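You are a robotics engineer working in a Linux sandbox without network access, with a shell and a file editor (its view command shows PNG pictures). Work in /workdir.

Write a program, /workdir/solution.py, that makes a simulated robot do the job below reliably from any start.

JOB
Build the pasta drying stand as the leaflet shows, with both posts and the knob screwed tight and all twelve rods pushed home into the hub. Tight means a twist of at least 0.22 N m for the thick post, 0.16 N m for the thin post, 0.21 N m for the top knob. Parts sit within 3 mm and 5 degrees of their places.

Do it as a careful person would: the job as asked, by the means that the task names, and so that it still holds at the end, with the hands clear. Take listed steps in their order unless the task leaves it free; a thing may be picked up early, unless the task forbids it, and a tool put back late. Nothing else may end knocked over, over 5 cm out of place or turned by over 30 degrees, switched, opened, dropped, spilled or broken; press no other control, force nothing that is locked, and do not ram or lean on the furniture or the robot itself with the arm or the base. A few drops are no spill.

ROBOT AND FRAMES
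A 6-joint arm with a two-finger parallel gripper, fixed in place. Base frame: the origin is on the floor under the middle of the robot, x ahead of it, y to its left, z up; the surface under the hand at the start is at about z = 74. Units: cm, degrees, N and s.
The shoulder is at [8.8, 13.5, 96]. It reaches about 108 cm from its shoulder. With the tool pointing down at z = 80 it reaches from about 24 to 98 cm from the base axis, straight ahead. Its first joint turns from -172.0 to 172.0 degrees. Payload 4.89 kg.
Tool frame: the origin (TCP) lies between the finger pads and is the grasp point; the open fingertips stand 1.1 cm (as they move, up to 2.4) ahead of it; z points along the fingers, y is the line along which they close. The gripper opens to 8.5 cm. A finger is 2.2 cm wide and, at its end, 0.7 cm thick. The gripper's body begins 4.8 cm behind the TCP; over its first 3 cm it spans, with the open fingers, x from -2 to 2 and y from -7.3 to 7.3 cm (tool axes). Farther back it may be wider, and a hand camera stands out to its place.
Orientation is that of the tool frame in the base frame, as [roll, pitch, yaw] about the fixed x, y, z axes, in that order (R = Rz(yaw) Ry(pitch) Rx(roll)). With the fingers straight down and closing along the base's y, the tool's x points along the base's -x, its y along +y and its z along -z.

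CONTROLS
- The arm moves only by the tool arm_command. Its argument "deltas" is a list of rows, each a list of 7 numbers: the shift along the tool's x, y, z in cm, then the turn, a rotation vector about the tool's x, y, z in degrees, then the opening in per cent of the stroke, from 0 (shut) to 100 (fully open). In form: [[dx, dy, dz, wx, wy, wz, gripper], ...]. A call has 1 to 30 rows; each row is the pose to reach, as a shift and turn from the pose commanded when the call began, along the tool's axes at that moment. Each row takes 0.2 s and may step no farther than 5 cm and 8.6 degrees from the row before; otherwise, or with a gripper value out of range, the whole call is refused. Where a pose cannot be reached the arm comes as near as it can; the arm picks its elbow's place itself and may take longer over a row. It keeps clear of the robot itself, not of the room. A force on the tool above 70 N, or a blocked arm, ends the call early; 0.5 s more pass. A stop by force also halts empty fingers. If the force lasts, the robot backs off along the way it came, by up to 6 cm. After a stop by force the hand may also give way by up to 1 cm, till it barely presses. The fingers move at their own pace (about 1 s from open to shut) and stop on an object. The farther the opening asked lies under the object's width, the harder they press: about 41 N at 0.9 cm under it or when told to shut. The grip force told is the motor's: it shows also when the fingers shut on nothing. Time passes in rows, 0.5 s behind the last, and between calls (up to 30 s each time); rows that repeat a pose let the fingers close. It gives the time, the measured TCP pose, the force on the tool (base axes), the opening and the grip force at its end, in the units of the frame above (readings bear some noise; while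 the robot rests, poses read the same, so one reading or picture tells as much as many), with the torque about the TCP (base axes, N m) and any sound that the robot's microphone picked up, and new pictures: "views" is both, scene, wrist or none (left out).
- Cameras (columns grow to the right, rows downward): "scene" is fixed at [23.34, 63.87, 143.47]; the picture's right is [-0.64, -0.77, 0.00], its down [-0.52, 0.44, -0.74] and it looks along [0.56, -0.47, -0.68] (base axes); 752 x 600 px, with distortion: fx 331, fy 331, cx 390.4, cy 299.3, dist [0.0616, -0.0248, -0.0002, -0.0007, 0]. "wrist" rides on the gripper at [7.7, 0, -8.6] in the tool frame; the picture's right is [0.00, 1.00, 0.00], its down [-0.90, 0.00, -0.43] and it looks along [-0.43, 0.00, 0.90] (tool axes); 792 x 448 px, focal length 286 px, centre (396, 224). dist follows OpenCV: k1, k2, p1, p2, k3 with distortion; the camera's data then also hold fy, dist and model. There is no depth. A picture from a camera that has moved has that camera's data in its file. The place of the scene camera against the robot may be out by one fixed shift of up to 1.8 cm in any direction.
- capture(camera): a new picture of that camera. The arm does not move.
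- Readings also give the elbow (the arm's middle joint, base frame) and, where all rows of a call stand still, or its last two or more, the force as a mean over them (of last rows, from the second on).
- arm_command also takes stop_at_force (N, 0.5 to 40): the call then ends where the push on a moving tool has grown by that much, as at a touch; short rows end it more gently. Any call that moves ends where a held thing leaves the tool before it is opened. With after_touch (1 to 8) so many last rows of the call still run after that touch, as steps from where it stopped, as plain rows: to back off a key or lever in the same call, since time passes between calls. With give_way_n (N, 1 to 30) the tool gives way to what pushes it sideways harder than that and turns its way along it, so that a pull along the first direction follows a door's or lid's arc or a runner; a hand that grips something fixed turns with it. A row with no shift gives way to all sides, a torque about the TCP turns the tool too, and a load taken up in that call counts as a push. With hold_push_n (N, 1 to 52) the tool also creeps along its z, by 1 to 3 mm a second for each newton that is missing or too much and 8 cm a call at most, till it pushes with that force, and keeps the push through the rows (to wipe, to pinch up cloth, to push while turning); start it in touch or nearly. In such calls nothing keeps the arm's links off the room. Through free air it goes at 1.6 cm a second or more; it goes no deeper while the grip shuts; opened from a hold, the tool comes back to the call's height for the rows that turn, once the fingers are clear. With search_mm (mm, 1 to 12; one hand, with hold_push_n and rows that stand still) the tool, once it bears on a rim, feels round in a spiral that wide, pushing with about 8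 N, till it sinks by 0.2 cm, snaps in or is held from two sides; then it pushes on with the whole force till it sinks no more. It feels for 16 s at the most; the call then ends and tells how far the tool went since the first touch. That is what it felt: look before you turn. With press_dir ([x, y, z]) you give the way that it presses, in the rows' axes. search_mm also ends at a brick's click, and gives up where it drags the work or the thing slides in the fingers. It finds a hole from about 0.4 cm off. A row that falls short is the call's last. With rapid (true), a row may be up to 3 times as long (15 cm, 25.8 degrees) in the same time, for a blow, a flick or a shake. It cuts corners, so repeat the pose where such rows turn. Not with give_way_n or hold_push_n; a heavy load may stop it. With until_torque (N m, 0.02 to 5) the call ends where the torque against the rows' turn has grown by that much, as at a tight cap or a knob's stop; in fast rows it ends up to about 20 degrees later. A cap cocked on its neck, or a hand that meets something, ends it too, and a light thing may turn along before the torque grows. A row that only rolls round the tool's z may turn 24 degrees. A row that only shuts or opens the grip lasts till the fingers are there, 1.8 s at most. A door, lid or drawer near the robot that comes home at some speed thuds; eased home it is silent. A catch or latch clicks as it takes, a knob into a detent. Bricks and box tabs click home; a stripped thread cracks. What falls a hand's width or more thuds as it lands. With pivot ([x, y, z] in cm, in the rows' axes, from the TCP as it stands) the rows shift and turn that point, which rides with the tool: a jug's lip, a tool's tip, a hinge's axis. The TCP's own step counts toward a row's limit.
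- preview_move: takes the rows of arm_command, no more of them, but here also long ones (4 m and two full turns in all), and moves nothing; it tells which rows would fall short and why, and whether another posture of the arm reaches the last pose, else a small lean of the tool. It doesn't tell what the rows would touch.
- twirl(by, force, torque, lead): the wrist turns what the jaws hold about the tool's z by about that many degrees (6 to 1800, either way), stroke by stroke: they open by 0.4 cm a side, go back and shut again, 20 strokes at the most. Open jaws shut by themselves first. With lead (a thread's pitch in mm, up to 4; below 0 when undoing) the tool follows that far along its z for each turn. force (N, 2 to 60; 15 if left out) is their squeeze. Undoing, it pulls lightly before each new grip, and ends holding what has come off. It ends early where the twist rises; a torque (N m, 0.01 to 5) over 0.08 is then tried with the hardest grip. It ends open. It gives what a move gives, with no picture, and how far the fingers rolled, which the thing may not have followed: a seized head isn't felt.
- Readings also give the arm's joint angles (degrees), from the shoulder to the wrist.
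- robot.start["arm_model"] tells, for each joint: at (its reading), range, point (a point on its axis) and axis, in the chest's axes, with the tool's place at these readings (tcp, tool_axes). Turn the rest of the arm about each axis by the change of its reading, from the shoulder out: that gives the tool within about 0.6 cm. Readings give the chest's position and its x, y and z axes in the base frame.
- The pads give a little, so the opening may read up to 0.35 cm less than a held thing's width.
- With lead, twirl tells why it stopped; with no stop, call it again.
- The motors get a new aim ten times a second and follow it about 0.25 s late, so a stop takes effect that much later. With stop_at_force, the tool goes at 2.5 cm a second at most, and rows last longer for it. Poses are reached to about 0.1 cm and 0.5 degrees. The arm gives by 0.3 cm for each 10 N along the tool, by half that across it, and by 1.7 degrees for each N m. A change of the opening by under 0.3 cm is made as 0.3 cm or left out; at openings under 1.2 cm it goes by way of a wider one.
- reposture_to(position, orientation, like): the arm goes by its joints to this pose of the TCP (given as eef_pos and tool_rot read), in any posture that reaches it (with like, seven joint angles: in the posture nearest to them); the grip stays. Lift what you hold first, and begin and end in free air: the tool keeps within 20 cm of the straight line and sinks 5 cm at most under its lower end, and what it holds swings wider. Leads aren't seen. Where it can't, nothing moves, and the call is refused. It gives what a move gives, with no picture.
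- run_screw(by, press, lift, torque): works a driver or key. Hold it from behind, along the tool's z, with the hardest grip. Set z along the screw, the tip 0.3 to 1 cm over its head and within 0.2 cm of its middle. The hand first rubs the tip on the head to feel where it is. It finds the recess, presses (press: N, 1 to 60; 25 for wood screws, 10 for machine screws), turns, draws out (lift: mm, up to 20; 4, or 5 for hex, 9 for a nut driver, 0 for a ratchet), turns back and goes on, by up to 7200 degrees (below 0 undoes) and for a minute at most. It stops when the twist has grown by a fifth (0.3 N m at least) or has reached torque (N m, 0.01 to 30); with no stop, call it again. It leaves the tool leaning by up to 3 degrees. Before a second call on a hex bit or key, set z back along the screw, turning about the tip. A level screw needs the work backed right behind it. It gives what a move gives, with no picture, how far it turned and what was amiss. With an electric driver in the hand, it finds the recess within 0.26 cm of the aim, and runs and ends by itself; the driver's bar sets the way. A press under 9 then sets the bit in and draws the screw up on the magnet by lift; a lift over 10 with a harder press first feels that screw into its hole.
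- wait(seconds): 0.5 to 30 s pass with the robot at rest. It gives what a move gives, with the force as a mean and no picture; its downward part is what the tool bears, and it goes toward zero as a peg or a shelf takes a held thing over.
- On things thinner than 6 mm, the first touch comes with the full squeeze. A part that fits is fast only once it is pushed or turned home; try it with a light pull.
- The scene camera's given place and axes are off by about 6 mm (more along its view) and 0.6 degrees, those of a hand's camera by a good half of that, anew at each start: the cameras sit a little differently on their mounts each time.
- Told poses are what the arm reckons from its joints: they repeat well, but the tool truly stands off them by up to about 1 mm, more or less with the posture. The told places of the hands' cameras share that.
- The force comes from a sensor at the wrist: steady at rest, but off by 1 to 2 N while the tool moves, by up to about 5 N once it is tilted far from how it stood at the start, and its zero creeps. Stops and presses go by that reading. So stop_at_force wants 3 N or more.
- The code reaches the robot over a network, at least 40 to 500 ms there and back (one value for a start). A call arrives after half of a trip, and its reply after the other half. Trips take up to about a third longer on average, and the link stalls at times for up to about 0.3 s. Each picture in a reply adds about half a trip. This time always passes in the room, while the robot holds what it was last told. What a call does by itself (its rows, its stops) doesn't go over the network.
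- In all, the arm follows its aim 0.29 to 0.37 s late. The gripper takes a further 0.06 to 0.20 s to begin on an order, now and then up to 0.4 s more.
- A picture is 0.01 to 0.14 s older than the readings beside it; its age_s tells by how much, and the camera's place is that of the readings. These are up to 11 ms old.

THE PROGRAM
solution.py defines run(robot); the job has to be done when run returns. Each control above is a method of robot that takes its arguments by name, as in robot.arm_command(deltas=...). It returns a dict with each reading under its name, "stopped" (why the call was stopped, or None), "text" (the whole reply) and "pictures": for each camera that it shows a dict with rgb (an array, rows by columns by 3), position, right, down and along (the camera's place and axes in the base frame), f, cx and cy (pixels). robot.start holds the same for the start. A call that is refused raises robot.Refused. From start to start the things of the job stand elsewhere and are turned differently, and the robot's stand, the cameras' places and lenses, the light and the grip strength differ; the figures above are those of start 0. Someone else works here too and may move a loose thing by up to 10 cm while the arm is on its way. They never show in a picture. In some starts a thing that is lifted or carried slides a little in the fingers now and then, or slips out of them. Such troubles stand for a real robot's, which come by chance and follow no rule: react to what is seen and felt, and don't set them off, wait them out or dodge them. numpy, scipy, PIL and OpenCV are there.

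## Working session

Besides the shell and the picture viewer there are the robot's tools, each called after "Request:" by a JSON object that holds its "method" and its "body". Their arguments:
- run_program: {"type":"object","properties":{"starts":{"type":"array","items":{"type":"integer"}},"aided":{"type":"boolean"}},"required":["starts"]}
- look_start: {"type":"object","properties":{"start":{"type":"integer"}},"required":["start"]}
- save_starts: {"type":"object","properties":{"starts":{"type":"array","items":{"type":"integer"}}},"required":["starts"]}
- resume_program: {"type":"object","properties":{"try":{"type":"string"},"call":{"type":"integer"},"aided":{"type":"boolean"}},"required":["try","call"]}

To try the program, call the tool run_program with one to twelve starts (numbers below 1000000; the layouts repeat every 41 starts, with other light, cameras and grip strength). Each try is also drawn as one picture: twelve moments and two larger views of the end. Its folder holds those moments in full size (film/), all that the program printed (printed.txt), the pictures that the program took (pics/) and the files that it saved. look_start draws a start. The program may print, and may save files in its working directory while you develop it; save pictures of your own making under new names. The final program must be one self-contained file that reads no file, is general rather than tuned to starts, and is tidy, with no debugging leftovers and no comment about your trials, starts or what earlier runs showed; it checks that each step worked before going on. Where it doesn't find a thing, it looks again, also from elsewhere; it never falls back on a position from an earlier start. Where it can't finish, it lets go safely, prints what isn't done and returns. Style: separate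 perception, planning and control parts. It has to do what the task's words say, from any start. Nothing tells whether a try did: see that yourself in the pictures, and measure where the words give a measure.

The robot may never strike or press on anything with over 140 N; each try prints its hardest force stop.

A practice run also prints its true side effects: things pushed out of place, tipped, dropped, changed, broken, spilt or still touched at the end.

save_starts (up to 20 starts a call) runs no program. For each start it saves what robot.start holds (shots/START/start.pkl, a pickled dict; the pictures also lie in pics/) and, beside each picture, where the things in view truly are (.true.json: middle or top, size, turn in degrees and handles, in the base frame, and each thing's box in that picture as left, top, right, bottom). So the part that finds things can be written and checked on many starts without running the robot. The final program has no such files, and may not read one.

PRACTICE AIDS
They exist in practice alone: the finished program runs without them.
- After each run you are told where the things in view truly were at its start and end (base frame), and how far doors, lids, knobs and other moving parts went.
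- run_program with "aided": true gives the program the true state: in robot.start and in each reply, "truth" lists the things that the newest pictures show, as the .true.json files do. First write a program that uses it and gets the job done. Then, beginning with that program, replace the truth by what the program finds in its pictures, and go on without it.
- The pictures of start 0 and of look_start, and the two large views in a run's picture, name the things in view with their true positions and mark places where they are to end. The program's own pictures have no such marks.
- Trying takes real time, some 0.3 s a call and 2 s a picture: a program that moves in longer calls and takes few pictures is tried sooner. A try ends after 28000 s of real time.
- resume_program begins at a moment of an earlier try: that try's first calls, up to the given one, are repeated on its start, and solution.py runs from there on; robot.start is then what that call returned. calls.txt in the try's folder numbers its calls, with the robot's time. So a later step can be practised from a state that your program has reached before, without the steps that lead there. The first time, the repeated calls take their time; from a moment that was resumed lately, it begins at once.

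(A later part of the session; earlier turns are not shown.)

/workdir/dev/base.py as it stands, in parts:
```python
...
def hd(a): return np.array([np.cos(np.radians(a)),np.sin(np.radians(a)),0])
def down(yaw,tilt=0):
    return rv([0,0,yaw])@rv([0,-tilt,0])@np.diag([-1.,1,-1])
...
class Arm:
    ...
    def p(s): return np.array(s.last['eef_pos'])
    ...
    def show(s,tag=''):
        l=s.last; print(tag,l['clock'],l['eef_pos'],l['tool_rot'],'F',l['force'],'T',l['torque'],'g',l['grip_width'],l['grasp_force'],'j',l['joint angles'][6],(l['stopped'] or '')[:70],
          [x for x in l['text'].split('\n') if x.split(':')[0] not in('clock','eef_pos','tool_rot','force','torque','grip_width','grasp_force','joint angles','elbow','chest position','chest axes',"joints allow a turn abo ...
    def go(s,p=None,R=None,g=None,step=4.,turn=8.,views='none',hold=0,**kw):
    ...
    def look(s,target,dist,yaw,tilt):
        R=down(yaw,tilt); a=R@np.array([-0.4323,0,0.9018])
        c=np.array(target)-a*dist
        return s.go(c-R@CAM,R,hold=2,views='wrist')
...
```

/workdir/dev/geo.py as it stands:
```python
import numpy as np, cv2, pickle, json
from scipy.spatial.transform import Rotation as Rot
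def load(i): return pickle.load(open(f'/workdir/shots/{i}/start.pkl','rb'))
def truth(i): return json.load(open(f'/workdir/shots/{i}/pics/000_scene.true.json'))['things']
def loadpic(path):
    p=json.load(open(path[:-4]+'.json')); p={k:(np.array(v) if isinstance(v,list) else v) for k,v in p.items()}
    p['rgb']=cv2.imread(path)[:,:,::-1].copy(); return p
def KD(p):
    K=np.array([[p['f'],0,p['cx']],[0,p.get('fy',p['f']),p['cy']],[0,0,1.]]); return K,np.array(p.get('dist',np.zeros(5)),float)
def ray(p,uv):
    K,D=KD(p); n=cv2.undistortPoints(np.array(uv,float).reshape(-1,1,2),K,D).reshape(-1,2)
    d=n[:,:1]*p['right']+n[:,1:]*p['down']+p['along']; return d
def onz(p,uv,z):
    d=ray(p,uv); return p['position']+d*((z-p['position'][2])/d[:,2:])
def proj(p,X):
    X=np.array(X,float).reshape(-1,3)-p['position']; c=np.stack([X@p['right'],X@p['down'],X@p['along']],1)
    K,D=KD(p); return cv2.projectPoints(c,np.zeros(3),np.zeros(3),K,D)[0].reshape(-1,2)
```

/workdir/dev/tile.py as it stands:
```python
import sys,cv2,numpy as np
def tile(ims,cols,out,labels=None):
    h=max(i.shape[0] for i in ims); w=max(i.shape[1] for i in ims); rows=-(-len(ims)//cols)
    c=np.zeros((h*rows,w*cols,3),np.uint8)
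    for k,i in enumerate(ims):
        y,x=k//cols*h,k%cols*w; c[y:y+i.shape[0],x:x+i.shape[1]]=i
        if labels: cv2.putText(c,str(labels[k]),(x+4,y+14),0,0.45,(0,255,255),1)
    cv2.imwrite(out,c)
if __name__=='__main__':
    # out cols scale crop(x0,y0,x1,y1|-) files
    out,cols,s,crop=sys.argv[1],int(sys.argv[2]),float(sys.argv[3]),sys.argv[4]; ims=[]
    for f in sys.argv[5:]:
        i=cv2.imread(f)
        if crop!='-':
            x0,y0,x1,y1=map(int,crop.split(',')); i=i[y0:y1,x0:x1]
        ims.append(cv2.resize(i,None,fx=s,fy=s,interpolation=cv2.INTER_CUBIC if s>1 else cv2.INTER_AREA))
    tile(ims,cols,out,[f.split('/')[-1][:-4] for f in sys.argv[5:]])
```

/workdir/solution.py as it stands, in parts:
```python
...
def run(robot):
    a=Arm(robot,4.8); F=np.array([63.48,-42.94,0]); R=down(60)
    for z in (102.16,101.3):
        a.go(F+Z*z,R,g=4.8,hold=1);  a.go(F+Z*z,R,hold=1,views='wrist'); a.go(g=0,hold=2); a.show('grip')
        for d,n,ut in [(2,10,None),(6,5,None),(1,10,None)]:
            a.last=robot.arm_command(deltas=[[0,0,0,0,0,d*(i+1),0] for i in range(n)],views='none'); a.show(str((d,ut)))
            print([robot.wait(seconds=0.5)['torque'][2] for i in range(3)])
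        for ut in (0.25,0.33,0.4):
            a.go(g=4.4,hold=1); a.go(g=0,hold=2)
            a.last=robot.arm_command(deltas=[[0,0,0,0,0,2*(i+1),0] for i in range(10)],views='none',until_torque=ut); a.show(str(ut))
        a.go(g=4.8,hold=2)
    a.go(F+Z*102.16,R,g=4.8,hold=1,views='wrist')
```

Request:
{"method": "resume_program", "body": {"try": "runs/014_start4", "call": 116, "aided": true}}

```text
start 4: the program ran to its end; ended at 494 s after 51 calls; force stops 0; side effects: none; picture: runs/015_start4/film.png
truly, at the start (base frame, cm): marble foot middle [63.4, -42.9, 76.2], turned -74.0 degrees; flour dish middle [92.9, -23.6, 75.2], turned -135.0 degrees; rod hub middle [41.8, -69.3, 75.8], turned -75.0 degrees; brass collar middle [104.4, -16.4, 74.5], turned -53.0 degrees; drying rod middle [83.5, -7.5, 76.1], turned -52.0 degrees; drying rod middle [80.9, -9.5, 76.1], turned -52.0 degrees; drying rod middle [78.4, -11.5, 76.1], turned -52.0 degrees; drying rod middle [75.9, -13.4, 76.1], turned -52.0 degrees; drying rod middle [73.4, -15.4, 76.1], turned -52.0 degrees; drying rod middle [70.8, -17.4, 76.1], turned -52.0 degrees; drying rod middle [41.9, -48.1, 76.1], turned -55.0 degrees; drying rod middle [39.3, -49.9, 76.1], turned -55.0 degrees; drying rod middle [36.7, -51.8, 76.1], turned -55.0 degrees; drying rod middle [34.1, -53.6, 76.1], turned -55.0 degrees; drying rod middle [31.5, -55.5, 76.1], turned -55.0 degrees; drying rod middle [28.9, -57.3, 76.1], turned -55.0 degrees
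truly, at the end (base frame, cm): marble foot middle [63.5, -42.9, 76.2], turned -75.0 degrees; flour dish middle [63.5, -42.9, 77.4], turned -161.0 degrees; rod hub middle [63.5, -43.0, 95.9], turned -69.0 degrees; brass collar middle [63.5, -43.0, 98.2], turned -79.0 degrees; drying rod middle [83.5, -7.5, 76.1], turned -52.0 degrees; drying rod middle [80.9, -9.5, 76.1], turned -52.0 degrees; drying rod middle [78.4, -11.5, 76.1], turned -52.0 degrees; drying rod middle [75.9, -13.4, 76.1], turned -52.0 degrees; drying rod middle [73.4, -15.4, 76.1], turned -52.0 degrees; drying rod middle [70.8, -17.4, 76.1], turned -52.0 degrees; drying rod middle [41.9, -48.1, 76.1], turned -55.0 degrees; drying rod middle [39.3, -49.9, 76.1], turned -55.0 degrees; drying rod middle [36.7, -51.8, 76.1], turned -55.0 degrees; drying rod middle [34.1, -53.6, 76.1], turned -55.0 degrees; drying rod middle [31.5, -55.5, 76.1], turned -55.0 degrees; drying rod middle [28.9, -57.3, 76.1], turned -55.0 degrees
.1] T [-0.01, 0.04, -0.01] g 0.0 20.2 j 175.6  ['out of reach, approached as far as the arm can: row 2 (row 2: joint 6 at its end (1 is at the shoulder); short by 0.2 cm and 4.0 degrees)']
0.33 450.3 [62.58, -43.76, 105.83] [-178.3, -0.3, -44.4] F [0.5, 0.5, -0.3] T [-0.05, 0.09, -0.02] g 0.0 22.6 j 175.2  ['out of reach, approached as far as the arm can: row 2 (row 2: joint 6 at its end (1 is at the shoulder); short by 0.2 cm and 4.0 degrees)']
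0.4 455.5 [62.42, -43.89, 105.79] [-178.1, 0.1, -44.9] F [-0.2, 0.1, -0.4] T [0.0, -0.02, -0.01] g 0.0 23.0 j 175.5  ['out of reach, approached as far as the arm can: row 2 (row 2: joint 6 at its end (1 is at the shoulder); short by 0.2 cm and 4.0 degrees)']
grip 461.9 [62.26, -43.96, 105.79] [-177.7, -0.2, -44.9] F [-0.1, 0.6, 0.5] T [-0.07, -0.01, -0.01] g 0.0 20.3 j 175.2  ['mean force: [-0.03, 0.5, 0.14]']
(2, None) 463.1 [62.18, -44.06, 105.81] [-177.4, 0.2, -45.4] F [-0.1, 0.5, -0.4] T [-0.05, 0.0, -0.02] g 0.0 20.8 j 175.5  ['out of reach, approached as far as the arm can: row 2 (row 2: joint 6 at its end (1 is at the shoulder); short by 0.2 cm and 4.0 degrees)']
[-0.01, -0.02, -0.01]
(6, None) 467.4 [62.03, -44.21, 105.8] [-177.4, 0.2, -45.4] F [0.2, 0.4, -0.2] T [-0.04, 0.04, -0.02] g 0.0 20.4 j 175.4  ['out of reach, approached as far as the arm can: row 1 (row 1: joint 6 at its end (1 is at the shoulder); short by 0.1 cm and 6.0 degrees)']
[-0.02, -0.02, -0.02]
(1, None) 472.3 [61.77, -44.35, 105.78] [-176.7, 0.4, -45.9] F [0.0, 0.5, -0.2] T [-0.06, 0.0, -0.02] g 0.0 21.2 j 175.4  ['out of reach, approached as far as the arm can: row 4 (row 4: joint 6 at its end (1 is at the shoulder); short by 0.3 cm and 4.0 degrees)']
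[-0.02, -0.01, -0.01]
0.25 480.6 [61.62, -44.5, 105.77] [-176.3, 0.1, -45.9] F [0.4, 0.3, -0.2] T [-0.02, 0.05, -0.01] g 0.0 22.2 j 175.1  ['out of reach, approached as far as the arm can: row 2 (row 2: joint 6 at its end (1 is at the shoulder); short by 0.2 cm and 4.0 degrees)']
0.33 486.0 [61.49, -44.66, 105.76] [-176.3, 0.1, -46.4] F [0.4, 0.4, -0.6] T [-0.04, 0.07, -0.01] g 0.0 22.3 j 175.4  ['out of reach, approached as far as the arm can: row 2 (row 2: joint 6 at its end (1 is at the shoulder); short by 0.2 cm and 4.0 degrees)']
0.4 490.9 [61.32, -44.76, 105.77] [-175.6, 0.3, -46.4] F [0.1, 0.8, -0.3] T [-0.1, 0.02, -0.01] g 0.0 21.5 j 175.0  ['out of reach, approached as far as the arm can: row 2 (row 2: joint 6 at its end (1 is at the shoulder); short by 0.2 cm and 4.0 degrees)']
```

```bash
cd /workdir; F=(runs/015_start4/pics/*wrist.png); python3 dev/tile.py dev/a.png 3 4 340,225,465,345 ${F[@]: -3}
```

```text
(no output)
```

View /workdir/dev/a.png

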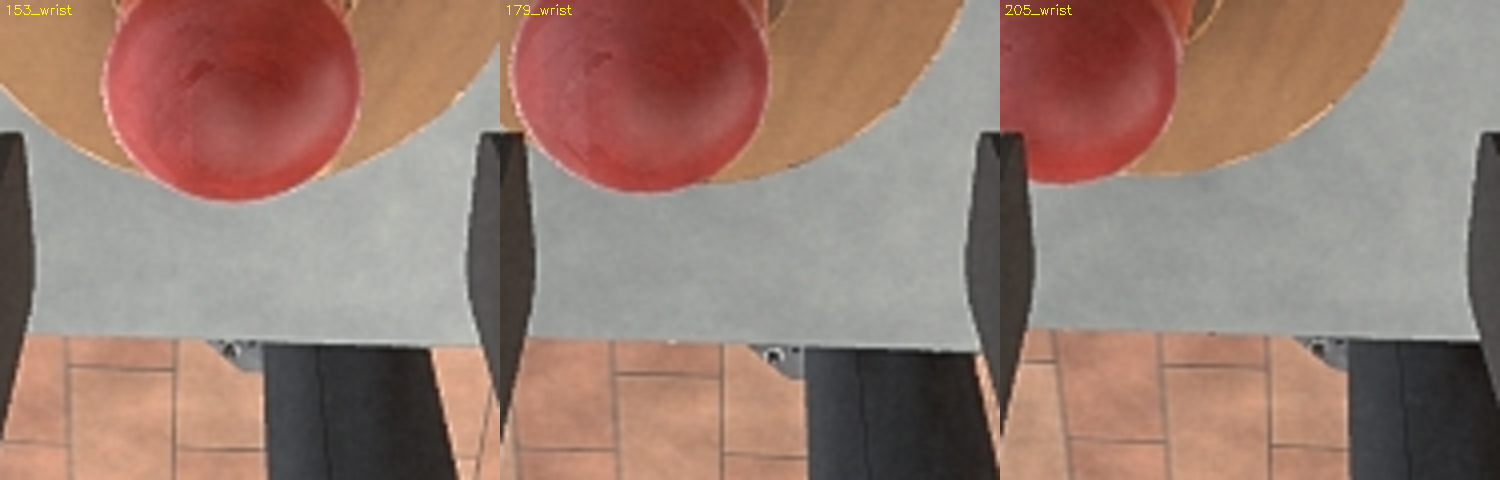

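```bash
cd /workdir; sed -i 's/R=down(60)/R=down(-40)/' solution.py
```

```text
(no output)
```

Request:
{"method": "resume_program", "body": {"try": "runs/014_start4", "call": 116, "aided": true}}

```text
start 4: the program ran to its end; ended at 505 s after 51 calls; force stops 0; side effects: none; picture: runs/016_start4/film.png
truly, at the start (base frame, cm): marble foot middle [63.4, -42.9, 76.2], turned -74.0 degrees; flour dish middle [92.9, -23.6, 75.2], turned -135.0 degrees; rod hub middle [41.8, -69.3, 75.8], turned -75.0 degrees; brass collar middle [104.4, -16.4, 74.5], turned -53.0 degrees; drying rod middle [83.5, -7.5, 76.1], turned -52.0 degrees; drying rod middle [80.9, -9.5, 76.1], turned -52.0 degrees; drying rod middle [78.4, -11.5, 76.1], turned -52.0 degrees; drying rod middle [75.9, -13.4, 76.1], turned -52.0 degrees; drying rod middle [73.4, -15.4, 76.1], turned -52.0 degrees; drying rod middle [70.8, -17.4, 76.1], turned -52.0 degrees; drying rod middle [41.9, -48.1, 76.1], turned -55.0 degrees; drying rod middle [39.3, -49.9, 76.1], turned -55.0 degrees; drying rod middle [36.7, -51.8, 76.1], turned -55.0 degrees; drying rod middle [34.1, -53.6, 76.1], turned -55.0 degrees; drying rod middle [31.5, -55.5, 76.1], turned -55.0 degrees; drying rod middle [28.9, -57.3, 76.1], turned -55.0 degrees
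truly, at the end (base frame, cm): marble foot middle [63.5, -42.9, 76.2], turned -75.0 degrees; flour dish middle [63.5, -42.9, 77.4], turned -161.0 degrees; rod hub middle [63.5, -43.0, 95.9], turned -73.0 degrees; brass collar middle [63.5, -43.0, 98.2], turned -83.0 degrees; drying rod middle [83.5, -7.5, 76.1], turned -52.0 degrees; drying rod middle [80.9, -9.5, 76.1], turned -52.0 degrees; drying rod middle [78.4, -11.5, 76.1], turned -52.0 degrees; drying rod middle [75.9, -13.4, 76.1], turned -52.0 degrees; drying rod middle [73.4, -15.4, 76.1], turned -52.0 degrees; drying rod middle [70.8, -17.4, 76.1], turned -52.0 degrees; drying rod middle [41.9, -48.1, 76.1], turned -55.0 degrees; drying rod middle [39.3, -49.9, 76.1], turned -55.0 degrees; drying rod middle [36.7, -51.8, 76.1], turned -55.0 degrees; drying rod middle [34.1, -53.6, 76.1], turned -55.0 degrees; drying rod middle [31.5, -55.5, 76.1], turned -55.0 degrees; drying rod middle [28.9, -57.3, 76.1], turned -55.0 degrees
grip 426.2 [63.48, -42.97, 102.21] [179.8, 0.1, 139.8] F [-0.3, 0.8, 0.1] T [-0.09, -0.06, -0.01] g 3.29 27.3 j -7.5  ['mean force: [-0.07, 0.48, -0.16]']
(2, None) 429.0 [63.51, -43.01, 102.2] [179.9, 0.2, 120.8] F [0.6, 0.1, -0.5] T [-0.13, 0.06, 0.33] g 3.29 28.0 j 11.6  []
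[0.22, 0.16, 0.13]
(6, None) 434.1 [63.47, -42.93, 102.16] [-180.0, -0.1, 90.6] F [-0.4, 0.3, -0.2] T [-0.04, -0.03, 0.3] g 3.25 27.7 j 41.9  []
[0.2, 0.14, 0.12]
(1, None) 440.3 [63.47, -42.96, 102.15] [180.0, -0.1, 80.4] F [0.0, 0.4, 0.2] T [-0.08, 0.06, 0.31] g 3.29 27.7 j 52.0  []
[0.22, 0.16, 0.14]
0.25 448.2 [63.47, -42.96, 102.17] [-180.0, -0.1, 79.0] F [0.0, 0.8, -0.4] T [-0.11, -0.03, -0.3] g 3.25 27.3 j 53.4 stopped in row 3: the torque grew by the amount asked; the commanded p []
0.33 453.6 [63.47, -42.94, 102.17] [179.9, -0.2, 74.0] F [0.2, 0.6, 0.2] T [-0.05, 0.02, -0.05] g 3.25 28.3 j 58.4 stopped in row 4: the torque grew by the amount asked; the commanded p []
0.4 458.3 [63.47, -42.93, 102.18] [179.9, -0.2, 71.0] F [-0.4, 0.3, -0.7] T [0.02, -0.05, -0.3] g 3.25 27.5 j 61.4 stopped in row 3: the torque grew by the amount asked; the commanded p []
grip 465.9 [63.5, -42.95, 101.3] [-179.8, 0.3, 139.8] F [0.2, 0.2, 0.4] T [0.0, 0.03, 0.0] g 3.25 27.6 j -7.3  ['mean force: [0.08, 0.45, 0.11]']
(2, None) 468.6 [63.49, -42.93, 101.28] [-180.0, 0.2, 120.6] F [-0.2, -0.3, 0.1] T [0.03, 0.0, 0.39] g 3.25 27.8 j 11.9  []
[0.26, 0.18, 0.15]
(6, None) 474.7 [63.5, -42.93, 101.28] [-180.0, 0.2, 90.4] F [-0.1, 0.0, -0.1] T [0.01, 0.05, 0.18] g 3.19 27.6 j 42.1  []
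[0.14, 0.12, 0.11]
(1, None) 480.8 [63.5, -42.96, 101.3] [180.0, 0.1, 80.8] F [-0.4, 0.2, -0.1] T [-0.04, 0.0, 0.38] g 3.25 27.4 j 51.7  []
[0.27, 0.18, 0.15]
0.25 489.5 [63.47, -42.86, 101.39] [-180.0, 0.1, 78.8] F [1.0, 0.5, 0.6] T [-0.02, 0.01, -0.31] g 3.25 27.6 j 53.7 stopped in row 3: the torque grew by the amount asked; the commanded p []
0.33 494.1 [63.48, -42.86, 101.4] [180.0, 0.1, 76.5] F [0.0, 0.2, 0.3] T [0.02, -0.02, -0.3] g 3.25 28.1 j 56.0 stopped in row 3: the torque grew by the amount asked; the commanded p []
0.4 500.3 [63.49, -42.86, 101.4] [-180.0, 0.1, 67.8] F [-0.1, -0.1, -0.1] T [0.01, -0.06, -0.17] g 3.25 27.6 j 64.8 stopped in row 6: the torque grew by the amount asked; the commanded p []
```

```bash
cd /workdir; head -3 runs/016_start4/printed.txt; F=(runs/016_start4/pics/*wrist.png); python3 dev/tile.py dev/a.png 3 3 335,250,475,420 ${F[@]: -3}
```

```text
grip 426.2 [63.48, -42.97, 102.21] [179.8, 0.1, 139.8] F [-0.3, 0.8, 0.1] T [-0.09, -0.06, -0.01] g 3.29 27.3 j -7.5  ['mean force: [-0.07, 0.48, -0.16]']
(2, None) 429.0 [63.51, -43.01, 102.2] [179.9, 0.2, 120.8] F [0.6, 0.1, -0.5] T [-0.13, 0.06, 0.33] g 3.29 28.0 j 11.6  []
[0.22, 0.16, 0.13]
```

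View /workdir/dev/a.png

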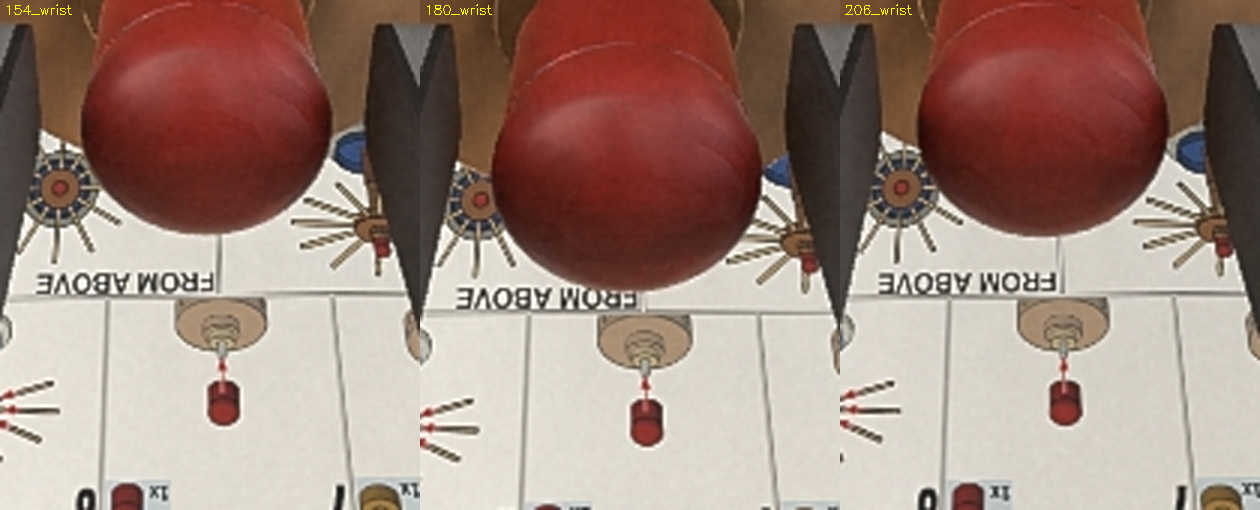

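```bash
cd /workdir; cat dev/base.py > solution.py; cat >> solution.py <<'E'
def run(robot):
    a=Arm(robot,2.2); F=np.array([63.48,-42.95,0])
    a.go(F+Z*110,down(-50))
    for c,phi,steps in [([41.9,-48.1,0],141,True),([39.3,-49.9,0],-129,False)]:
        c=np.array(c)+hd(-55)*2.5; R=down(-55)
        a.go(c+Z*108,R,g=2.2); a.go(c+Z*81,R,hold=1); a.go(c+Z*77.5,R,step=1,stop_at_force=5); a.go(g=0,hold=2,views='wrist'); a.show('grip')
        a.go(c+Z*108,R); R=down(phi+180); u=hd(phi); P=lambda r:F+u*(r+5)+Z*96.7
        a.go(P(7)+Z*10,R); a.go(P(6),R,hold=1); a.go(P(5.5),R,hold=1,views='wrist'); a.show('front')
        if steps:
            for i in range(14):
                a.last=robot.arm_command(deltas=[[-0.125,0,0,0,0,0,0],[-0.25,0,0,0,0,0,0]],views='none'); l=a.last
                print(round((a.p-F)@u-5,2),l['force'],l['torque'],[x for x in l['text'].split('\n') if 'sound' in x or 'click' in x])
                if np.array(l['force'])@u>11: break
        else:
            a.go(P(1.5),R,step=0.25,stop_at_force=11); a.show('push'); print((a.p-F)@u-5)
        a.go(g=2.2,hold=2,views='wrist'); a.go(a.p+Z*12,views='both')
        for t in a.last['truth']:
            if t['centre'][2]>90 or t['name']=='marble foot': print(t['name'],t['centre'],t['yaw'],t['tilt'],np.linalg.norm((t['centre']-F)[:2]).round(2))
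E
```

```text
(no output)
```

Request:
{"method": "resume_program", "body": {"try": "runs/014_start4", "call": 116, "aided": true}}

```text
start 4: the program ran to its end; ended at 483 s after 36 calls; force stops 0; side effects: none; picture: runs/017_start4/film.png
truly, at the start (base frame, cm): marble foot middle [63.4, -42.9, 76.2], turned -74.0 degrees; flour dish middle [92.9, -23.6, 75.2], turned -135.0 degrees; rod hub middle [41.8, -69.3, 75.8], turned -75.0 degrees; brass collar middle [104.4, -16.4, 74.5], turned -53.0 degrees; drying rod middle [83.5, -7.5, 76.1], turned -52.0 degrees; drying rod middle [80.9, -9.5, 76.1], turned -52.0 degrees; drying rod middle [78.4, -11.5, 76.1], turned -52.0 degrees; drying rod middle [75.9, -13.4, 76.1], turned -52.0 degrees; drying rod middle [73.4, -15.4, 76.1], turned -52.0 degrees; drying rod middle [70.8, -17.4, 76.1], turned -52.0 degrees; drying rod middle [41.9, -48.1, 76.1], turned -55.0 degrees; drying rod middle [39.3, -49.9, 76.1], turned -55.0 degrees; drying rod middle [36.7, -51.8, 76.1], turned -55.0 degrees; drying rod middle [34.1, -53.6, 76.1], turned -55.0 degrees; drying rod middle [31.5, -55.5, 76.1], turned -55.0 degrees; drying rod middle [28.9, -57.3, 76.1], turned -55.0 degrees
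truly, at the end (base frame, cm): marble foot middle [63.5, -42.9, 76.2], turned -75.0 degrees; flour dish middle [63.5, -42.9, 77.4], turned -161.0 degrees; rod hub middle [63.5, -43.0, 95.9], turned -69.0 degrees; brass collar middle [63.5, -43.0, 98.2], turned -79.0 degrees; drying rod middle [83.5, -7.5, 76.1], turned -52.0 degrees; drying rod middle [80.9, -9.5, 76.1], turned -52.0 degrees; drying rod middle [78.4, -11.5, 76.1], turned -52.0 degrees; drying rod middle [75.9, -13.4, 76.1], turned -52.0 degrees; drying rod middle [73.4, -15.4, 76.1], turned -52.0 degrees; drying rod middle [70.8, -17.4, 76.1], turned -52.0 degrees; drying rod middle [55.6, -36.5, 95.0], turned -39.0 degrees; drying rod middle [57.1, -50.8, 95.1], turned 51.0 degrees; drying rod middle [36.7, -51.8, 76.1], turned -55.0 degrees; drying rod middle [34.1, -53.6, 76.1], turned -55.0 degrees; drying rod middle [31.5, -55.5, 76.1], turned -55.0 degrees; drying rod middle [28.9, -57.3, 76.1], turned -55.0 degrees
grip 431.2 [43.3, -50.18, 77.48] [180.0, 0.1, 125.3] F [-0.1, 0.3, 0.3] T [-0.02, 0.0, 0.0] g 0.96 27.4 j -11.0  ['mean force: [-0.04, 0.17, 0.18]']
front 438.2 [55.35, -36.37, 96.74] [179.9, 0.0, 140.8] F [-0.5, 0.6, -0.5] T [-0.08, -0.05, 0.01] g 0.96 28.3 j -9.8  []
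5.2 [-0.5, 0.5, -0.3] [-0.06, -0.05, 0.0] []
4.96 [-0.7, 0.1, -0.5] [-0.02, -0.09, 0.0] []
4.73 [-0.4, 0.8, -0.7] [-0.1, -0.04, 0.0] []
4.47 [-0.5, 0.5, -0.5] [-0.07, -0.05, -0.01] []
4.21 [-0.5, 0.3, -0.6] [-0.04, -0.07, 0.0] []
4.0 [-0.7, 0.3, -0.4] [-0.05, -0.08, 0.0] []
3.69 [-0.3, 0.5, -0.4] [-0.07, -0.03, 0.0] []
3.45 [-0.2, 0.6, -0.2] [-0.09, -0.03, -0.01] []
3.19 [-0.5, 0.5, -0.5] [-0.06, -0.06, -0.01] []
3.0 [-0.7, 0.3, 0.0] [-0.07, -0.05, -0.03] []
2.77 [-0.4, 0.3, -0.2] [-0.03, -0.04, -0.02] []
2.57 [-3.1, 2.2, 0.1] [-0.08, -0.04, -0.03] []
2.44 [-7.3, 6.5, 2.1] [-0.02, 0.05, -0.03] []
2.25 [-9.0, 5.8, 3.4] [0.02, 0.0, -0.04] []
marble foot [63.5, -42.9, 76.2] -75.0 0 0.05
rod hub [63.5, -43.0, 95.9] -69.0 0 0.05
brass collar [63.5, -43.0, 98.2] -79.0 0 0.05
drying rod [55.6, -36.5, 95.0] -40.0 2 10.18
grip 466.8 [40.74, -51.94, 77.57] [-179.9, -0.1, 124.8] F [0.0, 0.1, -0.2] T [0.0, -0.01, -0.01] g 0.96 27.6 j -13.3  ['mean force: [0.04, 0.07, -0.3]']
front 475.6 [56.91, -51.13, 96.72] [180.0, 0.1, -129.3] F [-0.7, 0.4, -0.2] T [-0.05, -0.09, -0.01] g 0.96 27.6 j -106.6  []
push 479.5 [58.62, -48.9, 96.82] [-179.9, -0.8, -129.2] F [-3.5, -4.3, -0.7] T [-0.11, 0.11, 0.0] g 0.96 27.6 j -104.2 stopped in row 16: the force on the tool changed by as much as was ask []
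2.6825155711711828
marble foot [63.5, -42.9, 76.2] -75.0 0 0.05
rod hub [63.5, -43.0, 95.9] -69.0 0 0.05
brass collar [63.5, -43.0, 98.2] -79.0 0 0.05
drying rod [55.6, -36.5, 95.0] -39.0 2 10.18
drying rod [57.1, -50.8, 95.1] 51.0 2 10.12
```

```bash
cd /workdir; F=(runs/017_start4/pics/*wrist.png); python3 dev/tile.py dev/a.png 4 1 200,0,600,448 ${F[@]: -8}
```

```text
(no output)
```

View /workdir/dev/a.png

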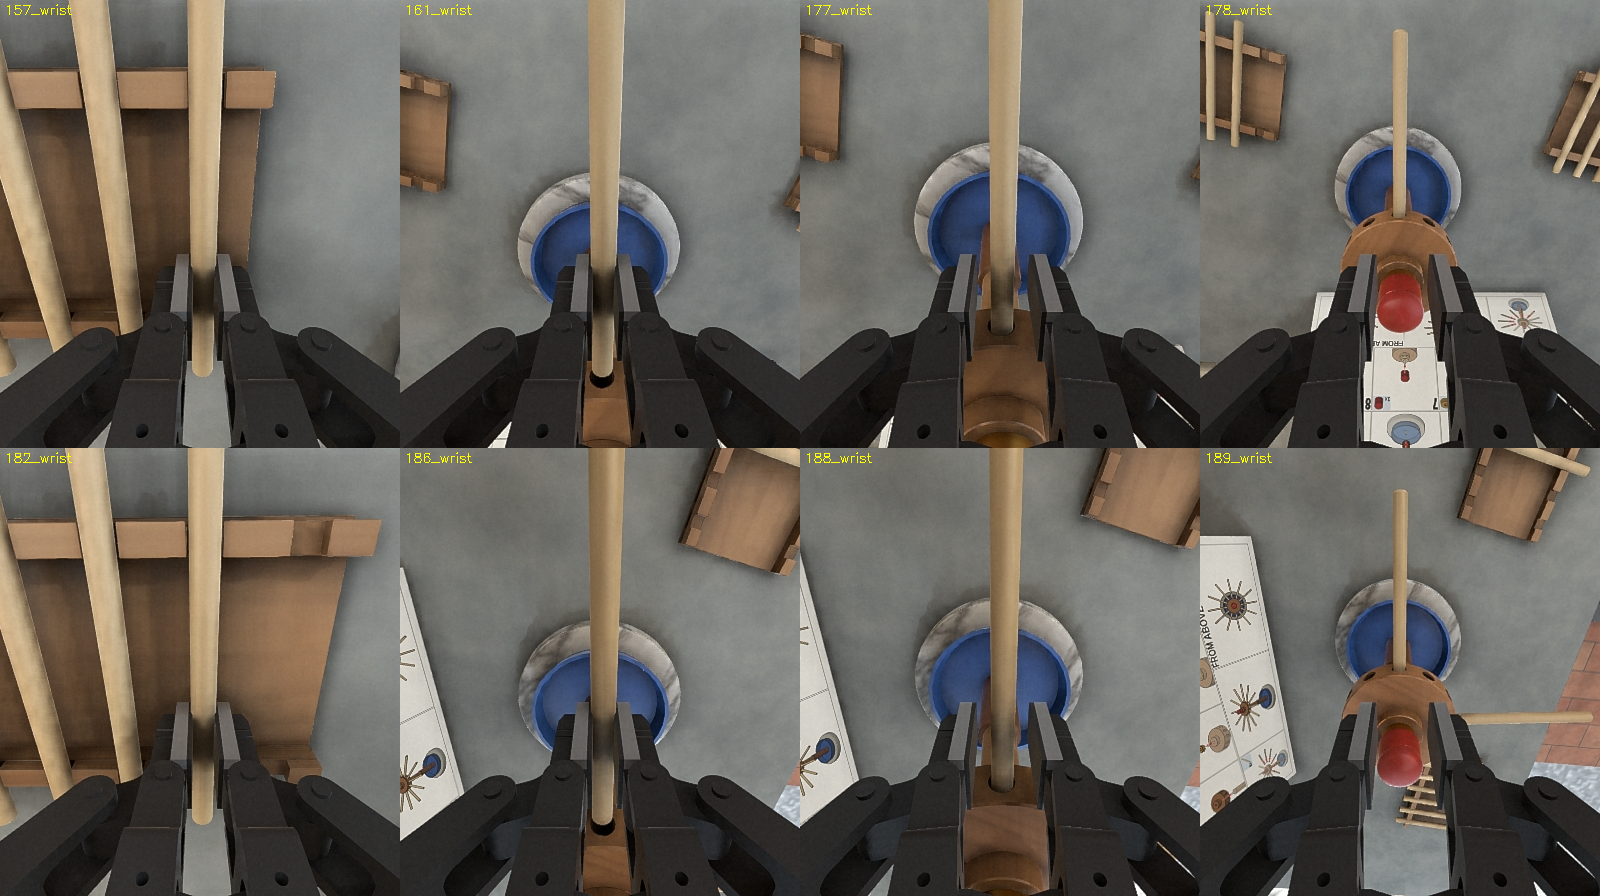

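```bash
cd /workdir; cat dev/base.py > solution.py; cat >> solution.py <<'E'
def run(robot):
    a=Arm(robot,2.2); F=np.array([63.48,-42.95,0])
    a.go(F+Z*110,down(-50))
    for c,phi in [([41.9,-48.1,0],141)]:
        c=np.array(c)+hd(-55)*2.5; R=down(-55)
        a.go(c+Z*108,R,g=2.2); a.go(c+Z*81,R,hold=1); a.go(c+Z*77.5,R,step=1,stop_at_force=5); a.go(g=0,hold=2); a.show('grip')
        a.go(c+Z*108,R); R=down(phi+180); u=hd(phi); P=lambda r:F+u*(r+5)+Z*96.7
        a.go(P(7)+Z*10,R); a.go(P(6),R,hold=1); a.go(P(5.5),R,hold=1); a.go(P(2.9),R,step=0.4,hold=1)
        for dx,dz in [(-.2,0)]*3+[(0.2,0)]*5+[(-0.2,0)]*3+[(-0.1,0.1)]*5+[(0.2,-0.2)]*2+[(0.2,0)]*4+[(-0.2,0)]*3:
            a.last=robot.arm_command(deltas=[[dx,0,dz,0,0,0,0]]*2,views='none'); l=a.last; f=np.array(l['mean force'] if 'mean force' in l else l['force'])
            print(round((a.p-F)@u-5,2),a.p[2],(f@u).round(1),f[2],l['torque'],[x for x in l['text'].split('\n') if 'sound' in x or 'click' in x])
        a.go(g=2.2,hold=2,views='wrist'); a.go(a.p+Z*12,views='both')
        for t in a.last['truth']:
            if t['centre'][2]>90 or t['name']=='marble foot': print(t,np.linalg.norm((t['centre']-F)[:2]).round(2))
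        a.look(F+u*9+Z*95.3,22,phi-90-180,45)
E
```

```text
(no output)
```

Request:
{"method": "resume_program", "body": {"try": "runs/014_start4", "call": 116, "aided": true}}

```text
start 4: the program ran to its end; ended at 478 s after 38 calls; force stops 0; side effects: none; picture: runs/018_start4/film.png
truly, at the start (base frame, cm): marble foot middle [63.4, -42.9, 76.2], turned -74.0 degrees; flour dish middle [92.9, -23.6, 75.2], turned -135.0 degrees; rod hub middle [41.8, -69.3, 75.8], turned -75.0 degrees; brass collar middle [104.4, -16.4, 74.5], turned -53.0 degrees; drying rod middle [83.5, -7.5, 76.1], turned -52.0 degrees; drying rod middle [80.9, -9.5, 76.1], turned -52.0 degrees; drying rod middle [78.4, -11.5, 76.1], turned -52.0 degrees; drying rod middle [75.9, -13.4, 76.1], turned -52.0 degrees; drying rod middle [73.4, -15.4, 76.1], turned -52.0 degrees; drying rod middle [70.8, -17.4, 76.1], turned -52.0 degrees; drying rod middle [41.9, -48.1, 76.1], turned -55.0 degrees; drying rod middle [39.3, -49.9, 76.1], turned -55.0 degrees; drying rod middle [36.7, -51.8, 76.1], turned -55.0 degrees; drying rod middle [34.1, -53.6, 76.1], turned -55.0 degrees; drying rod middle [31.5, -55.5, 76.1], turned -55.0 degrees; drying rod middle [28.9, -57.3, 76.1], turned -55.0 degrees
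truly, at the end (base frame, cm): marble foot middle [63.5, -42.9, 76.2], turned -75.0 degrees; flour dish middle [63.5, -42.9, 77.4], turned -161.0 degrees; rod hub middle [63.5, -43.0, 95.9], turned -69.0 degrees; brass collar middle [63.5, -43.0, 98.2], turned -79.0 degrees; drying rod middle [83.5, -7.5, 76.1], turned -52.0 degrees; drying rod middle [80.9, -9.5, 76.1], turned -52.0 degrees; drying rod middle [78.4, -11.5, 76.1], turned -52.0 degrees; drying rod middle [75.9, -13.4, 76.1], turned -52.0 degrees; drying rod middle [73.4, -15.4, 76.1], turned -52.0 degrees; drying rod middle [70.8, -17.4, 76.1], turned -52.0 degrees; drying rod middle [55.4, -36.5, 95.0], turned -39.0 degrees; drying rod middle [39.3, -49.9, 76.1], turned -55.0 degrees; drying rod middle [36.7, -51.8, 76.1], turned -55.0 degrees; drying rod middle [34.1, -53.6, 76.1], turned -55.0 degrees; drying rod middle [31.5, -55.5, 76.1], turned -55.0 degrees; drying rod middle [28.9, -57.3, 76.1], turned -55.0 degrees
grip 431.3 [43.29, -50.18, 77.53] [179.8, 0.0, 124.9] F [0.2, 0.0, -0.5] T [0.01, 0.03, 0.0] g 0.96 27.7 j -10.8  ['mean force: [-0.18, 0.09, -0.23]']
2.74 96.68 0.8 -0.3 [-0.1, -0.05, -0.01] []
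2.54 96.72 3.1 -0.5 [-0.08, -0.05, 0.02] []
2.49 96.75 9.8 1.1 [-0.02, -0.01, -0.05] []
2.54 96.7 3.2 0.8 [-0.09, -0.04, -0.01] []
2.69 96.68 0.4 -0.5 [-0.04, -0.03, 0.0] []
2.91 96.68 0.3 -0.7 [-0.02, -0.03, 0.0] []
3.05 96.71 0.3 -0.9 [-0.03, -0.02, -0.01] []
3.28 96.68 0.2 -0.2 [-0.01, -0.05, -0.02] []
3.1 96.71 0.4 -0.4 [-0.03, -0.04, -0.01] []
2.93 96.72 0.6 -0.2 [-0.05, -0.05, -0.01] []
2.71 96.72 0.5 -0.2 [-0.12, 0.03, -0.01] []
2.58 96.68 1.4 1.9 [-0.07, -0.13, 0.0] []
2.53 96.68 5.4 4.6 [-0.12, -0.14, -0.02] []
2.53 96.67 6.5 6.7 [-0.08, -0.07, -0.02] []
2.53 96.59 9.0 7.4 [-0.06, -0.03, 0.03] []
2.51 96.59 13.5 10.4 [0.08, 0.14, 0.02] []
2.51 96.58 6.5 5.1 [0.06, 0.1, 0.0] []
2.56 96.56 -3.0 -0.2 [0.01, 0.13, -0.01] []
2.81 96.55 0.3 -0.3 [-0.04, -0.02, 0.0] []
2.97 96.55 0.4 -0.5 [-0.05, -0.04, -0.03] []
3.23 96.53 0.4 -0.4 [-0.03, -0.03, -0.01] []
3.37 96.54 0.3 -0.6 [0.01, -0.06, -0.01] []
3.22 96.54 0.2 -0.3 [0.0, -0.03, 0.0] []
3.02 96.59 0.4 -0.5 [-0.05, -0.03, -0.01] []
2.78 96.57 0.6 -0.3 [-0.07, -0.05, -0.01] []
{'name': 'marble foot', 'centre': [63.5, -42.9, 76.2], 'size': [19.0, 19.0, 4.4], 'yaw': -75.0, 'tilt': 0, 'foot_top_z': [74.0, 78.4]} 0.05
{'name': 'rod hub', 'centre': [63.5, -43.0, 95.9], 'size': [9.8, 9.8, 3.6], 'yaw': -69.0, 'tilt': 0, 'foot_top_z': [94.1, 97.7]} 0.05
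{'name': 'brass collar', 'centre': [63.5, -43.0, 98.2], 'size': [2.8, 2.8, 1.0], 'yaw': -79.0, 'tilt': 0, 'foot_top_z': [97.7, 98.7]} 0.05
{'name': 'drying rod', 'centre': [55.4, -36.5, 95.0], 'size': [15.0, 1.0, 1.0], 'yaw': -39.0, 'tilt': 3, 'foot_top_z': [94.2, 95.9]} 10.34
```

View /workdir/runs/018_start4/film.png

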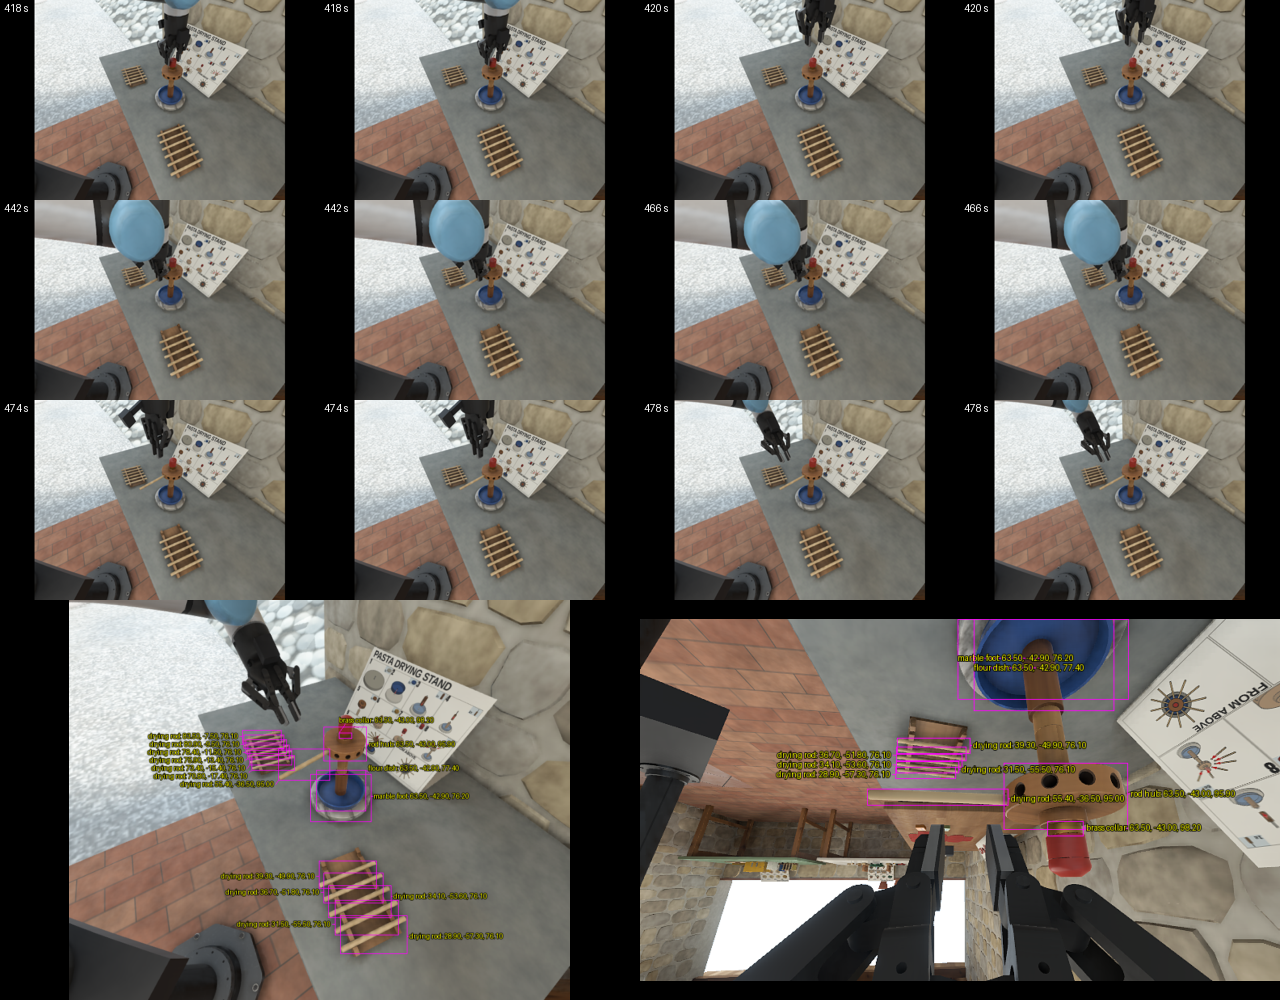

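```bash
cd /workdir; cat dev/base.py > solution.py; cat >> solution.py <<'E'
def run(robot):
    a=Arm(robot); B=np.array([6.,0,0]); T={}
    def note():
        for t in a.last['truth']: T[(t['name'],tuple(t['centre']))]=t
    note()
    a.go(a.p*[1,1,0]+Z*116)
    for r,az,t in [(55,5,0),(55,-30,0),(55,-65,0),(78,-65,5),(78,-42,5),(78,-19,5),(78,4,5)]:
        a.go(B+hd(az)*r+Z*116,down(az,t),step=4.8,hold=1,views='wrist'); note()
    F=np.array([t['centre'] for t in T.values() if t['name']=='marble foot'][0]); az=np.degrees(np.arctan2(F[1],F[0]-6))
    for dy in (0,80,-80):
        R=down(az+dy); a.go(F+hd(az+dy)*-1+Z*19,R,step=4.8,hold=1,views='wrist'); note()
    a.go(g=0,hold=4); print(a.last['grasp_force'])
    pickle.dump(list(T.values()),open('truth.pkl','wb'))
E
python3 - <<'E'
import sys; sys.path.insert(0,'/workdir/dev')
from geo import *
o=[]
for i in range(40):
    t=truth(i); F=[x['centre'] for x in t if x['name']=='marble foot']
    if not F: print(i,'no foot'); continue
    F=np.array(F[0]); d=sorted(np.linalg.norm((np.array(x['centre'])-F)[:2]) for x in t if x['name']=='drying rod')
    g=lambda n:[round(float(np.linalg.norm(np.array(x['centre'][:2])-[6,0]))) for x in t if x['name']==n]
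    print(i,'foot',g('marble foot'),'dish',g('flour dish'),'hub',g('rod hub'),'col',g('brass collar'),'rods',min(g('drying rod')),max(g('drying rod')),'near',np.round(d[:2]),t[0]['foot_top_z'][0],end=' | ' if i%2==0 else '\n')
E
```

```text
0 foot [51] dish [89] hub [74] col [85] rods 50 78 near [20. 23.] 74.0 | 1 foot [69] dish [86] hub [73] col [80] rods 50 75 near [25. 28.] 74.0
2 foot [59] dish [96] hub [74] col [68] rods 49 77 near [22. 25.] 74.0 | 3 foot [65] dish [94] hub [72] col [53] rods 51 86 near [22. 25.] 74.0
4 foot [72] dish [90] hub [78] col [100] rods 60 78 near [22. 25.] 74.0 | 5 foot [60] dish [92] hub [81] col [69] rods 47 65 near [23. 24.] 74.0
6 foot [42] dish [85] hub [79] col [68] rods 52 72 near [22. 24.] 74.0 | 7 foot [56] dish [92] hub [93] col [76] rods 53 78 near [25. 27.] 74.0
8 foot [53] dish [82] hub [86] col [69] rods 49 69 near [19. 22.] 74.0 | 9 foot [60] dish [89] hub [81] col [80] rods 52 64 near [20. 22.] 74.0
10 foot [69] dish [99] hub [85] col [89] rods 58 80 near [20. 23.] 74.0 | 11 foot [64] dish [101] hub [83] col [66] rods 57 81 near [21. 24.] 74.0
12 foot [75] dish [101] hub [92] col [84] rods 57 82 near [20. 23.] 74.0 | 13 foot [55] dish [85] hub [77] col [65] rods 60 81 near [21. 24.] 74.0
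14 foot [68] dish [94] hub [81] col [58] rods 42 82 near [24. 26.] 74.0 | 15 foot [48] dish [76] hub [75] col [47] rods 37 72 near [20. 23.] 74.0
16 foot [71] dish [96] hub [83] col [69] rods 54 82 near [25. 28.] 74.0 | 17 foot [62] dish [79] hub [72] col [63] rods 36 76 near [32. 33.] 74.0
18 foot [71] dish [87] hub [89] col [70] rods 50 74 near [26. 28.] 74.0 | 19 foot [57] dish [88] hub [80] col [86] rods 51 70 near [20. 23.] 74.0
20 foot [59] dish [96] hub [76] col [74] rods 57 72 near [15. 18.] 74.0 | 21 foot [43] dish [75] hub [75] col [87] rods 42 71 near [22. 25.] 74.0
22 foot [72] dish [94] hub [77] col [89] rods 53 81 near [22. 24.] 74.0 | 23 foot [63] dish [89] hub [57] col [96] rods 57 78 near [20. 23.] 74.0
24 foot [69] dish [85] hub [88] col [48] rods 53 67 near [23. 25.] 74.0 | 25 foot [60] dish [87] hub [80] col [69] rods 52 77 near [20. 23.] 74.0
26 foot [70] dish [94] hub [87] col [57] rods 52 83 near [25. 27.] 74.0 | 27 foot [50] dish [91] hub [75] col [76] rods 44 70 near [19. 22.] 74.0
28 foot [78] dish [93] hub [82] col [104] rods 60 78 near [25. 27.] 74.0 | 29 foot [53] dish [87] hub [86] col [63] rods 57 83 near [21. 24.] 74.0
30 foot [66] dish [105] hub [90] col [100] rods 53 92 near [25. 28.] 74.0 | 31 foot [73] dish [90] hub [88] col [58] rods 55 77 near [25. 28.] 74.0
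32 foot [86] dish [102] hub [89] col [69] rods 69 90 near [26. 26.] 74.0 | 33 foot [71] dish [95] hub [79] col [71] rods 50 90 near [25. 26.] 74.0
34 foot [69] dish [98] hub [77] col [87] rods 61 88 near [25. 27.] 74.0 | 35 foot [57] dish [96] hub [84] col [97] rods 52 83 near [19. 22.] 74.0
36 foot [62] dish [100] hub [86] col [63] rods 60 92 near [24. 27.] 74.0 | 37 foot [69] dish [104] hub [89] col [101] rods 51 94 near [21. 25.] 74.0
38 foot [62] dish [86] hub [70] col [79] rods 46 83 near [24. 27.] 74.0 | 39 foot [74] dish [87] hub [83] col [88] rods 59 77 near [23. 24.] 74.0
```

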